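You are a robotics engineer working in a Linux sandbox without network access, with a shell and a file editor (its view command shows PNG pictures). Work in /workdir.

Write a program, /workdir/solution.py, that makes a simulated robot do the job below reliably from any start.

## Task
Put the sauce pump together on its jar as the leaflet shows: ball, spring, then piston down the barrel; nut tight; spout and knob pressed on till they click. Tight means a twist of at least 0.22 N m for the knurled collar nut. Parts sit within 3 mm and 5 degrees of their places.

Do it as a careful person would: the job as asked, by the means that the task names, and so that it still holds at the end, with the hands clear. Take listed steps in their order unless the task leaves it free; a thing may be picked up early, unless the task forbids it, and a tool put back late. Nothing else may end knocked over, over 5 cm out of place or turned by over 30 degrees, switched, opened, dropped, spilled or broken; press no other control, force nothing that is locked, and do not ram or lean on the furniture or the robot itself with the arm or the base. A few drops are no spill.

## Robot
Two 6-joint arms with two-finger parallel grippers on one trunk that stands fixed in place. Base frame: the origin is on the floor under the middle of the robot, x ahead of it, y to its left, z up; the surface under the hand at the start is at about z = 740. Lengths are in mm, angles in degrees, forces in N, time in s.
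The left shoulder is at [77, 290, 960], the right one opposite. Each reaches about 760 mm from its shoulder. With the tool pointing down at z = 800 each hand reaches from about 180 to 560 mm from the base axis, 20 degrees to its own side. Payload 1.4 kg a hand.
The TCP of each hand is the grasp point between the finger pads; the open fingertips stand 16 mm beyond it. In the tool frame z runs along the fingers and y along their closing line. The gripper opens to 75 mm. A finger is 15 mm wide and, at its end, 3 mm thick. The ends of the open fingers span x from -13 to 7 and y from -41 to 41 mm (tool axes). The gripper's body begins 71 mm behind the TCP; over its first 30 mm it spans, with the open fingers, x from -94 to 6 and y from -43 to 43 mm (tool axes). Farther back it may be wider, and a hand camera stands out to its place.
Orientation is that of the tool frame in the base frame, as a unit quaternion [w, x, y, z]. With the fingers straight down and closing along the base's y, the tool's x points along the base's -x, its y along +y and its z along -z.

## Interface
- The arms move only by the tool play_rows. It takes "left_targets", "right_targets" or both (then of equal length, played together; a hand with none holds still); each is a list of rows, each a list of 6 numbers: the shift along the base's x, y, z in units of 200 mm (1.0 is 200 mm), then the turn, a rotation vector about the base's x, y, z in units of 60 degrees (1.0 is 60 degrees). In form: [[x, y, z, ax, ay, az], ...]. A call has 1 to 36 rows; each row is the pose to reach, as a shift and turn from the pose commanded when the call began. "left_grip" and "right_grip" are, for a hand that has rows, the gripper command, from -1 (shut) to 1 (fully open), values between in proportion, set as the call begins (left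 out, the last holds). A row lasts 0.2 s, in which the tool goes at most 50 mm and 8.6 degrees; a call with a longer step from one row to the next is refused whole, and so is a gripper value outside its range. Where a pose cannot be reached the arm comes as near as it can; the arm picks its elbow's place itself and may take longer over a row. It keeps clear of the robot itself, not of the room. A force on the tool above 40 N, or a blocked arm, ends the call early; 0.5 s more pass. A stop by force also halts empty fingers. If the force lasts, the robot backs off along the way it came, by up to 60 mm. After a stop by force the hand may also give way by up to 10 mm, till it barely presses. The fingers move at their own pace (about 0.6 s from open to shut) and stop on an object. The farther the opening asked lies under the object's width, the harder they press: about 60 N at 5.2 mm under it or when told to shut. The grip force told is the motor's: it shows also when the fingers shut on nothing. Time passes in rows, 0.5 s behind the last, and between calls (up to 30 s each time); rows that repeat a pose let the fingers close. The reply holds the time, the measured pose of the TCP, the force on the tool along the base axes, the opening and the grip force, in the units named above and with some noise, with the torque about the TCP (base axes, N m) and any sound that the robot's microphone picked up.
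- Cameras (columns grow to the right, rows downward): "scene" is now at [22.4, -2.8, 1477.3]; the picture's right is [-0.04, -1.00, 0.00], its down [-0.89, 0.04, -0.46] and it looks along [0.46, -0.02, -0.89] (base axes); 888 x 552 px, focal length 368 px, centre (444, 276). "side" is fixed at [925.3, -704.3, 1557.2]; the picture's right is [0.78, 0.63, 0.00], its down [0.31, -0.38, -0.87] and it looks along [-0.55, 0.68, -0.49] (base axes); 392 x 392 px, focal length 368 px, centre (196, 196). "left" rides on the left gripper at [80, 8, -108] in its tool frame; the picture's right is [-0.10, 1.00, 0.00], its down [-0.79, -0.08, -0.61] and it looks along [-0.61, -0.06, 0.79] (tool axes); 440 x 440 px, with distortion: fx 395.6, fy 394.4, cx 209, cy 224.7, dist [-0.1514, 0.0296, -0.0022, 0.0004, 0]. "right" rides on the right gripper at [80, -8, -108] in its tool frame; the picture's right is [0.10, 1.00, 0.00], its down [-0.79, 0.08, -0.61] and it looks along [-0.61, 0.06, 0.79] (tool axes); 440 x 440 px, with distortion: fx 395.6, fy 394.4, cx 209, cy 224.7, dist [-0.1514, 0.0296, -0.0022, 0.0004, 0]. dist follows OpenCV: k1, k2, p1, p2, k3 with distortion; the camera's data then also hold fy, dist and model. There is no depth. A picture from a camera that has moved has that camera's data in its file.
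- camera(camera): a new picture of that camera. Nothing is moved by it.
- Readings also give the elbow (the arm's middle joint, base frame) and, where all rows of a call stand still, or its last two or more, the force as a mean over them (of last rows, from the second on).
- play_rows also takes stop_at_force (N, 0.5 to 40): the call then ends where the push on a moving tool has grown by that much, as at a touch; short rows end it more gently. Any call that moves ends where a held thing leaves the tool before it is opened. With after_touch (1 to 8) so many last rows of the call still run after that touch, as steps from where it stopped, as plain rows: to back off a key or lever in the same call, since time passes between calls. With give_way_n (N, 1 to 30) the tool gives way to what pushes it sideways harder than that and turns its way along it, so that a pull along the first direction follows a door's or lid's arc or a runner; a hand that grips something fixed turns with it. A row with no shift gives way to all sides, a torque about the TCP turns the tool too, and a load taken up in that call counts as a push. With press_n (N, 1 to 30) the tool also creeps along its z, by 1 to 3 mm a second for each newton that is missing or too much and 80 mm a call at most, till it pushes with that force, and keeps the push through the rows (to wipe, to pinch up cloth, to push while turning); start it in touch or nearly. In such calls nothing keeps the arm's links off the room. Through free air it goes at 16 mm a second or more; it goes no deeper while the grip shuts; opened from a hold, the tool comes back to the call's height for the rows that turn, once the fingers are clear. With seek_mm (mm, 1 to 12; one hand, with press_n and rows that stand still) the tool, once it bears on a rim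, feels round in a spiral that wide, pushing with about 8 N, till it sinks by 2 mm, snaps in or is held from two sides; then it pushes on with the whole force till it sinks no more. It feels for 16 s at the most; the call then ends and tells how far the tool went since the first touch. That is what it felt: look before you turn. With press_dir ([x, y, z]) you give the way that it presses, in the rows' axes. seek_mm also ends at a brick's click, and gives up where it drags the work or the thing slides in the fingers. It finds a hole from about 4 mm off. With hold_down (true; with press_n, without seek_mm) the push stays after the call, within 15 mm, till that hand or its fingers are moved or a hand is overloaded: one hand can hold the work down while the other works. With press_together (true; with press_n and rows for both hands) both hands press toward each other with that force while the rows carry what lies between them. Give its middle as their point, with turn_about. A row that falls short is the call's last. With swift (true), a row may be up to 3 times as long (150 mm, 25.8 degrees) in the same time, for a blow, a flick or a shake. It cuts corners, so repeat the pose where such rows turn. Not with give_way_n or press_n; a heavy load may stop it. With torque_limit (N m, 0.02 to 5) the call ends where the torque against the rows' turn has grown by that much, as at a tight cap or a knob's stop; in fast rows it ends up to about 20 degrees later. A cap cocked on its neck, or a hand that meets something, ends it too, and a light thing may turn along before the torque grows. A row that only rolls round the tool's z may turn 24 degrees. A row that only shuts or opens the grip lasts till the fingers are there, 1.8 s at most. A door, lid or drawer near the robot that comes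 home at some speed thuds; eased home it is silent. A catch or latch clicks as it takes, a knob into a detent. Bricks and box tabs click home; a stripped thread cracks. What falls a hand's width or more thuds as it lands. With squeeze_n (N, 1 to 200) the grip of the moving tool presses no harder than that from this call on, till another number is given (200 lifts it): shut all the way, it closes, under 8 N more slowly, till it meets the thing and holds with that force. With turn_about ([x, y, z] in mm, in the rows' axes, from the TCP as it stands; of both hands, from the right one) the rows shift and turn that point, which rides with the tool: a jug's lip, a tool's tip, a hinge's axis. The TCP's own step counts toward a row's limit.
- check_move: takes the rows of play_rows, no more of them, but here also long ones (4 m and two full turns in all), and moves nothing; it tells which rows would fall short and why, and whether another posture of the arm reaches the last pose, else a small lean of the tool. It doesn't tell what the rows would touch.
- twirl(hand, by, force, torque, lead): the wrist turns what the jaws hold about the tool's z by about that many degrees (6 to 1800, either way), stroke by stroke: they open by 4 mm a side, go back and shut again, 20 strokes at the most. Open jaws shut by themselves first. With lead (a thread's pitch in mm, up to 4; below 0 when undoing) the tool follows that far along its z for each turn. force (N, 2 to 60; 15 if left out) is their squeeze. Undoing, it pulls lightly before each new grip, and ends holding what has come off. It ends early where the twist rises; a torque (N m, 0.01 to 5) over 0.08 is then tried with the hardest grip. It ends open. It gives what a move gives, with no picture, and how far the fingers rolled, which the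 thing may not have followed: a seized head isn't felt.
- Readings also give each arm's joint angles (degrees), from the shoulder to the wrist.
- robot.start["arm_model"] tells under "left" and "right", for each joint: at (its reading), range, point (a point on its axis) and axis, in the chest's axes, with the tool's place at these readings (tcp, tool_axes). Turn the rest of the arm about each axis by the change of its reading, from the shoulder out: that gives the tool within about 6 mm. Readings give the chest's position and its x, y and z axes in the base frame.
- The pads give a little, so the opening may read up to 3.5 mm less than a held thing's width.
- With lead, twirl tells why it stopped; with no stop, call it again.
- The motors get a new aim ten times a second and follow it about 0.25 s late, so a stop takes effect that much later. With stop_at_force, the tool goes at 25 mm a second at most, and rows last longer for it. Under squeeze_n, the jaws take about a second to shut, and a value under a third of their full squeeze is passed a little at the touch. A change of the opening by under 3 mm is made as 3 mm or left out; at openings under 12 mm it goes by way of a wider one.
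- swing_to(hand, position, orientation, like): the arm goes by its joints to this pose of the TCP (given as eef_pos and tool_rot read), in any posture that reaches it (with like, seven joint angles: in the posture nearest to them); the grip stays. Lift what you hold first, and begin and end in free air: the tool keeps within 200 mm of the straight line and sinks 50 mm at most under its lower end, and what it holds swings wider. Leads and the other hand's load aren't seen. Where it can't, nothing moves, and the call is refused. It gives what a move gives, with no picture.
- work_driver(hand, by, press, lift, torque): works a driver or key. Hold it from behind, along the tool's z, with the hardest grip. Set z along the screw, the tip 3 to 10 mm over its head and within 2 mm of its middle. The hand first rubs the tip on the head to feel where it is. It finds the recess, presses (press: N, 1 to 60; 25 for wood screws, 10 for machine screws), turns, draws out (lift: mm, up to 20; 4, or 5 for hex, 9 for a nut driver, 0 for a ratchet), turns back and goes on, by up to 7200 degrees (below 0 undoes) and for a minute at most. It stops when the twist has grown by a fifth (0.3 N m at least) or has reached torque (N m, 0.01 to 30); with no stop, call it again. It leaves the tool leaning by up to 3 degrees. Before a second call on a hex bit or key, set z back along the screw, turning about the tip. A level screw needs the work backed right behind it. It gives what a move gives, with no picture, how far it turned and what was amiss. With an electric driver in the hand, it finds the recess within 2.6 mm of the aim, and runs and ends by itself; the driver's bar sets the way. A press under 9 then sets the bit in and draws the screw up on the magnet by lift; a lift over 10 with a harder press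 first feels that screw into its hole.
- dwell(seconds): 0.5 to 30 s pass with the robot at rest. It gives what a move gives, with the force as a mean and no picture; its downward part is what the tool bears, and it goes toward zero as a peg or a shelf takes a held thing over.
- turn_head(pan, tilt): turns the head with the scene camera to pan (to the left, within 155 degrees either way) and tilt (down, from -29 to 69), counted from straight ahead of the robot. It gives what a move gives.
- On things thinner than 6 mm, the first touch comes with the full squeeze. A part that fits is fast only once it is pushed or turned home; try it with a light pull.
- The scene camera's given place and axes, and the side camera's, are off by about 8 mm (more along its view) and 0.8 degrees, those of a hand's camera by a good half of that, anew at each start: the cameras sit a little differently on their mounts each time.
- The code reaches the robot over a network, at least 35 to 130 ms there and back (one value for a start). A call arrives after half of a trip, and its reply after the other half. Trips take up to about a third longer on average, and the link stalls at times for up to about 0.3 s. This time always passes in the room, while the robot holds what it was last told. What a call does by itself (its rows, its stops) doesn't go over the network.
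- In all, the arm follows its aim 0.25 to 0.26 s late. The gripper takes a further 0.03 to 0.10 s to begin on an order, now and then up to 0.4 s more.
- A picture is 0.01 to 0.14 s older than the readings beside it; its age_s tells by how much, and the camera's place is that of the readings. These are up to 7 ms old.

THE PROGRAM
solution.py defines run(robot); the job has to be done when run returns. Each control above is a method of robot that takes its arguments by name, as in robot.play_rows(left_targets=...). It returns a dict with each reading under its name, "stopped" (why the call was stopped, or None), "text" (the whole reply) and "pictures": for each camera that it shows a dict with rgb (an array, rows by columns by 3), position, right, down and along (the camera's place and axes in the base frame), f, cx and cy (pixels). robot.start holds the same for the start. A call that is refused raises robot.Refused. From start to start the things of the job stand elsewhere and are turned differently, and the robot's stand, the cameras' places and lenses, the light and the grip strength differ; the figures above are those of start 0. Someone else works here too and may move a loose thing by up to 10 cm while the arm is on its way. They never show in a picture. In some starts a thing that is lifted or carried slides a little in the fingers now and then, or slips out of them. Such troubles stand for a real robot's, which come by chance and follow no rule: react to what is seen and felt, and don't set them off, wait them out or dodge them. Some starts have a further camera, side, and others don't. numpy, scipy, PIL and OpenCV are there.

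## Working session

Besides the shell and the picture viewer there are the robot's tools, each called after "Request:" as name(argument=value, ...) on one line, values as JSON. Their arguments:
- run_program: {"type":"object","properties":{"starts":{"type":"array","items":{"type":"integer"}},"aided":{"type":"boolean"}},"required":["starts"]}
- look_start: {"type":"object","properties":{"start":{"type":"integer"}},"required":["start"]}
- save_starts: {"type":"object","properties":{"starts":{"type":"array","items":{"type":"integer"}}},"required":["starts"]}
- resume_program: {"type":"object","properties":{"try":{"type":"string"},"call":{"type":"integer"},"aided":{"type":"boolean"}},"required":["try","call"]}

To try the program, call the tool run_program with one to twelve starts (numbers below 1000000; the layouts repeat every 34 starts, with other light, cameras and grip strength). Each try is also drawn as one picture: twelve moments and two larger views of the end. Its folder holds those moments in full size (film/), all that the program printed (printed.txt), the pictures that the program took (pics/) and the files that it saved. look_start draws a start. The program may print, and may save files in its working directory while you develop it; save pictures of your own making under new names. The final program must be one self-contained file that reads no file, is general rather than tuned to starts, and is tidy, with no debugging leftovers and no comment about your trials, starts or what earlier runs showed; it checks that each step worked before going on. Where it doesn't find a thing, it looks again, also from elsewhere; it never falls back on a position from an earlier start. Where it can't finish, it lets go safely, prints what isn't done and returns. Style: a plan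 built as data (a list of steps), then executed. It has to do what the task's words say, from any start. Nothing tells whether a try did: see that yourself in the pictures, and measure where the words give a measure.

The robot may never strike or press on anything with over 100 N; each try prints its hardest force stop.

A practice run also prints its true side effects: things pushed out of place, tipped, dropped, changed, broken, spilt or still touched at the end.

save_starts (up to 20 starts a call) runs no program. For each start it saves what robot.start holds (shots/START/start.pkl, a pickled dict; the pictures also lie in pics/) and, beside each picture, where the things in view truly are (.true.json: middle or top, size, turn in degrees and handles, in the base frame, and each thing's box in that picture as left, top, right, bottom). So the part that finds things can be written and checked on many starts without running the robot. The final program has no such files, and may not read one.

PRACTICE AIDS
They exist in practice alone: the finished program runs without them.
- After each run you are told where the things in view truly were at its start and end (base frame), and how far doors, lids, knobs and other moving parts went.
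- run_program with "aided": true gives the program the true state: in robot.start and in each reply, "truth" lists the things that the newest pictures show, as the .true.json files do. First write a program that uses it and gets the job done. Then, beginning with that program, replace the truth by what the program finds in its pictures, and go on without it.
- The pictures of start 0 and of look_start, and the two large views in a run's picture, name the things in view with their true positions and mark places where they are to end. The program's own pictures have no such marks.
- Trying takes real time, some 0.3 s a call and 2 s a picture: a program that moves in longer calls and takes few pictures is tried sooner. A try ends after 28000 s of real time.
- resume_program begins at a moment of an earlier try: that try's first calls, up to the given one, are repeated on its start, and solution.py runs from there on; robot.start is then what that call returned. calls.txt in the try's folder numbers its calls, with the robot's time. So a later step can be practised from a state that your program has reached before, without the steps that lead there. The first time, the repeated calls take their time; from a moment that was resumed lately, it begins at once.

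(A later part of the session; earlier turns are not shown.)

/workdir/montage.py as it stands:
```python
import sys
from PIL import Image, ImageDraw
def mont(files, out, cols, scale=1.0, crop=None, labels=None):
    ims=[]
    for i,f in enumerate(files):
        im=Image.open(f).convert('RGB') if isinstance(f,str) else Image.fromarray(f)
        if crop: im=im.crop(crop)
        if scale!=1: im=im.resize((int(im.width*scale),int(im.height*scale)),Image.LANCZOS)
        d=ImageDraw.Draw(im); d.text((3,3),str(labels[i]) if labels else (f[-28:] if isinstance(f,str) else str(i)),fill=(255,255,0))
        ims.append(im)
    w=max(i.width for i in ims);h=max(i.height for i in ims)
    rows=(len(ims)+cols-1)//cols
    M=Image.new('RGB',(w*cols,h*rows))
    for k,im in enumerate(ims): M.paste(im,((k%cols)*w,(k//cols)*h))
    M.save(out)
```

View /workdir/v/fit_lid.png

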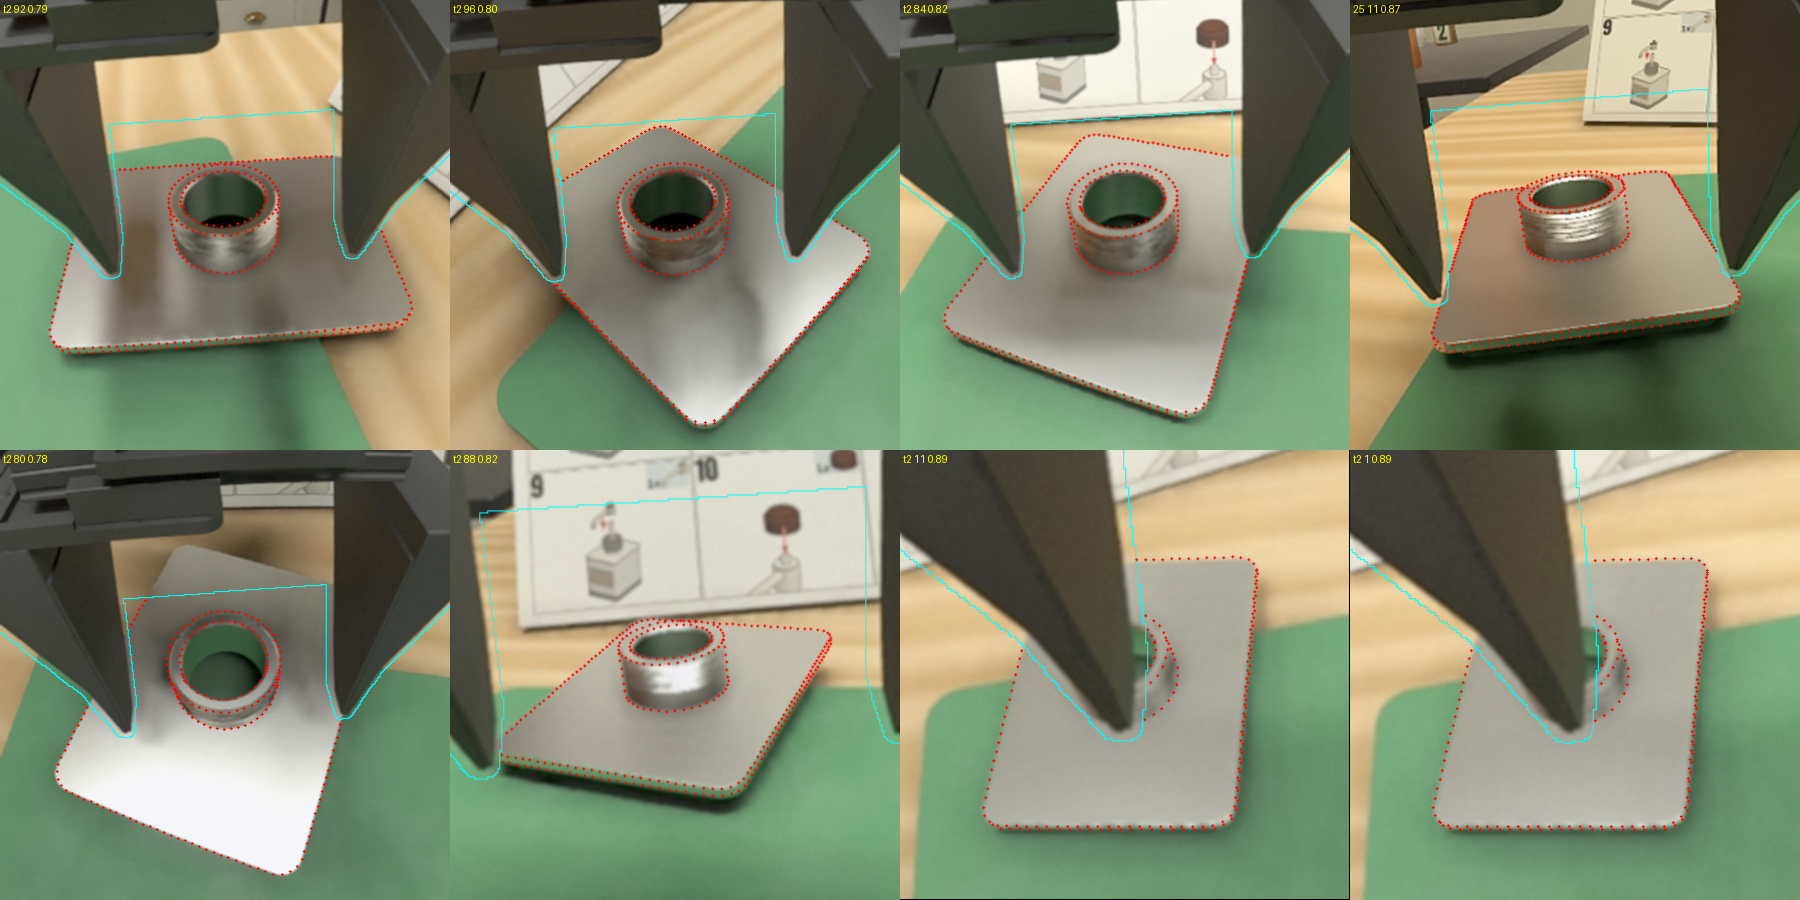

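View /workdir/v/fit_jar.png

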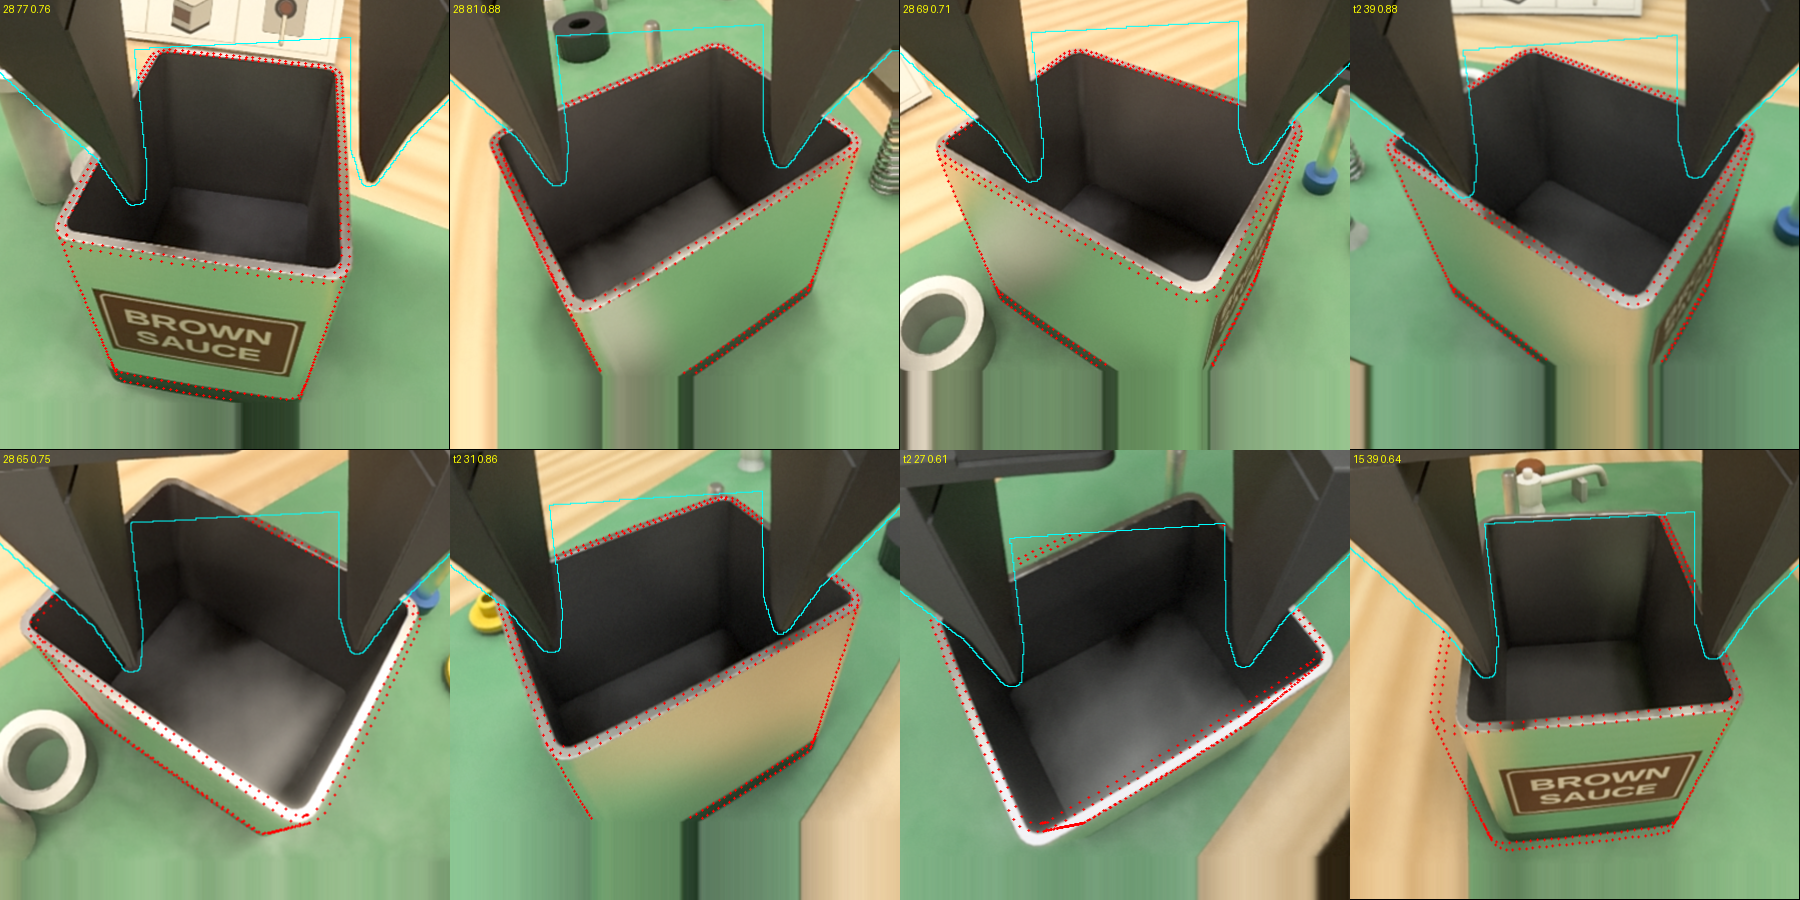

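View /workdir/v/fit_barrel.png

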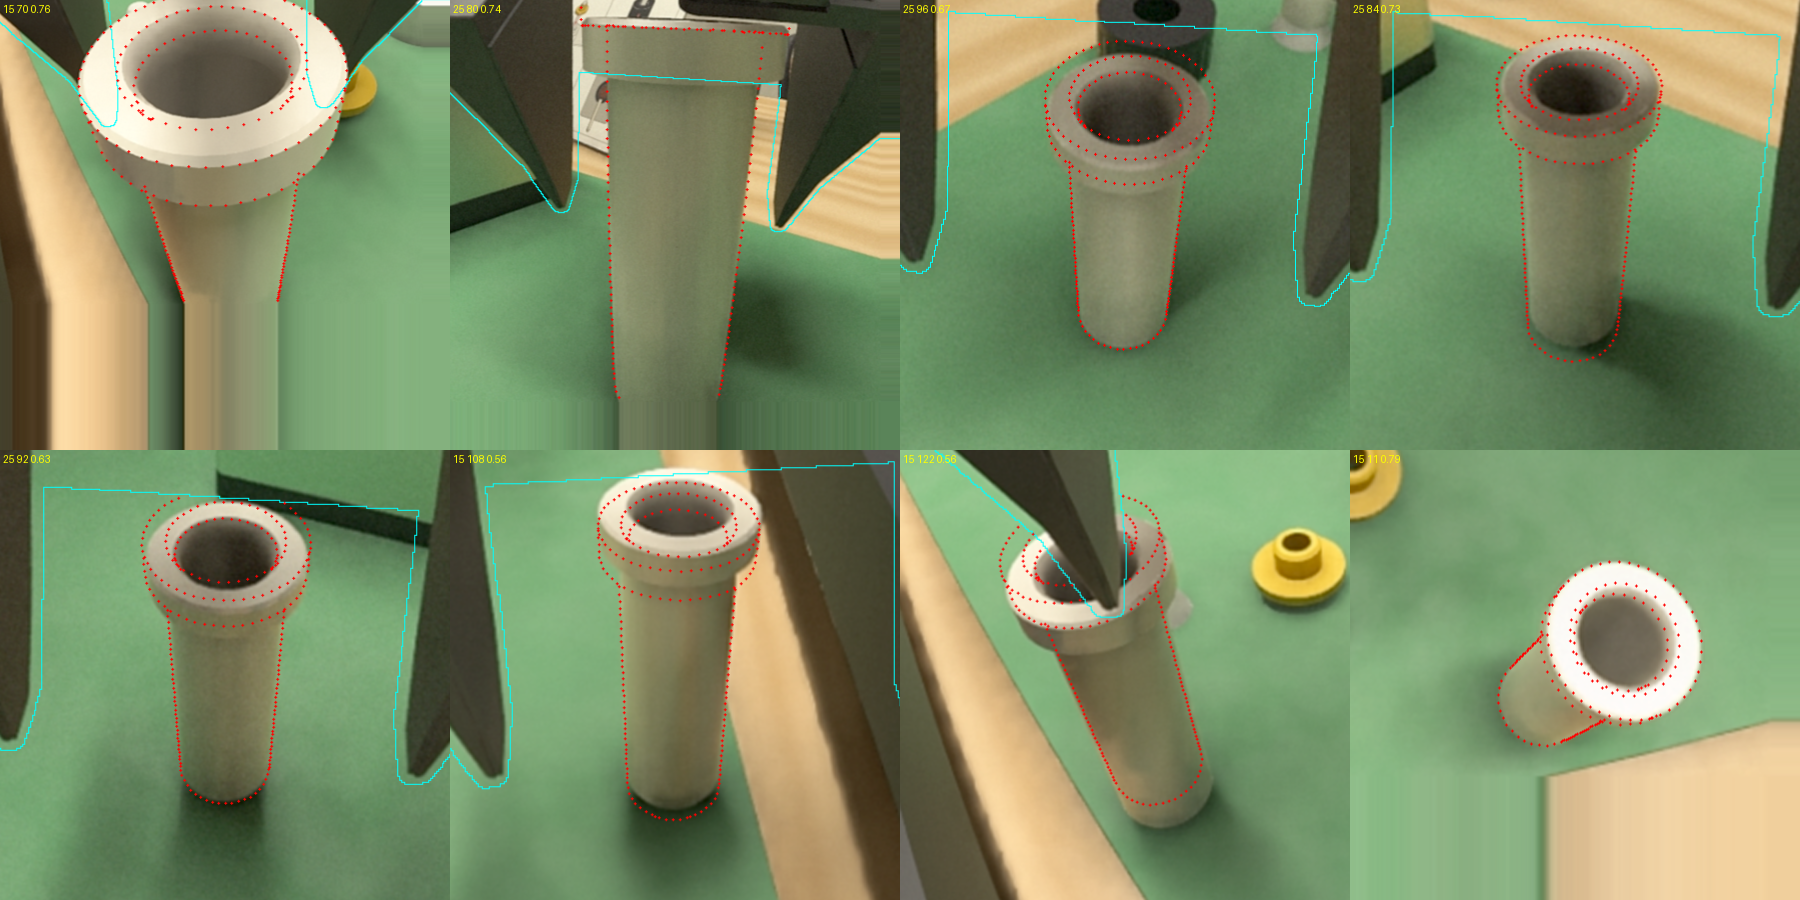

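View /workdir/v/fit_spout.png

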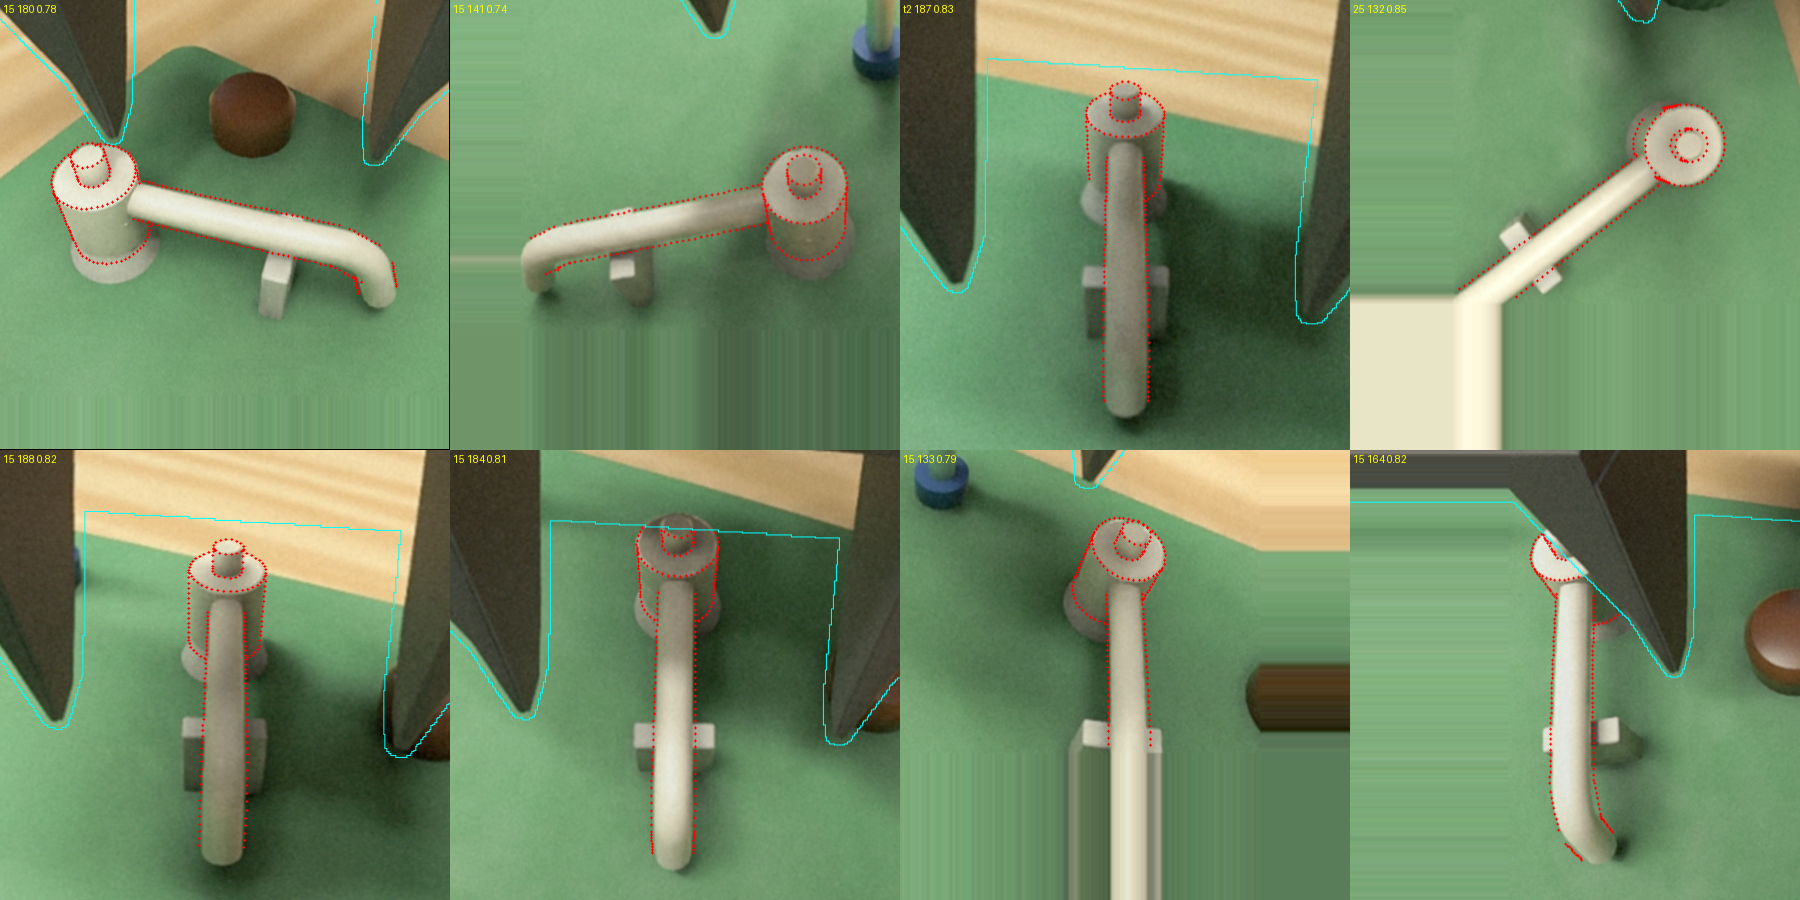

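```bash
cd /workdir && python3 -c "
from montage import mont
from PIL import Image
import numpy as np
mont([np.array(Image.open(f'v/fit_{n}.png'))[:450] for n in ('piston','bush','nut','knob')],'v/a.png',1)
mont([np.array(Image.open(f'v/fit_{n}.png'))[:450] for n in ('ball','spring','ring','peg')],'v/b.png',1)"
```

```text
(no output)
```

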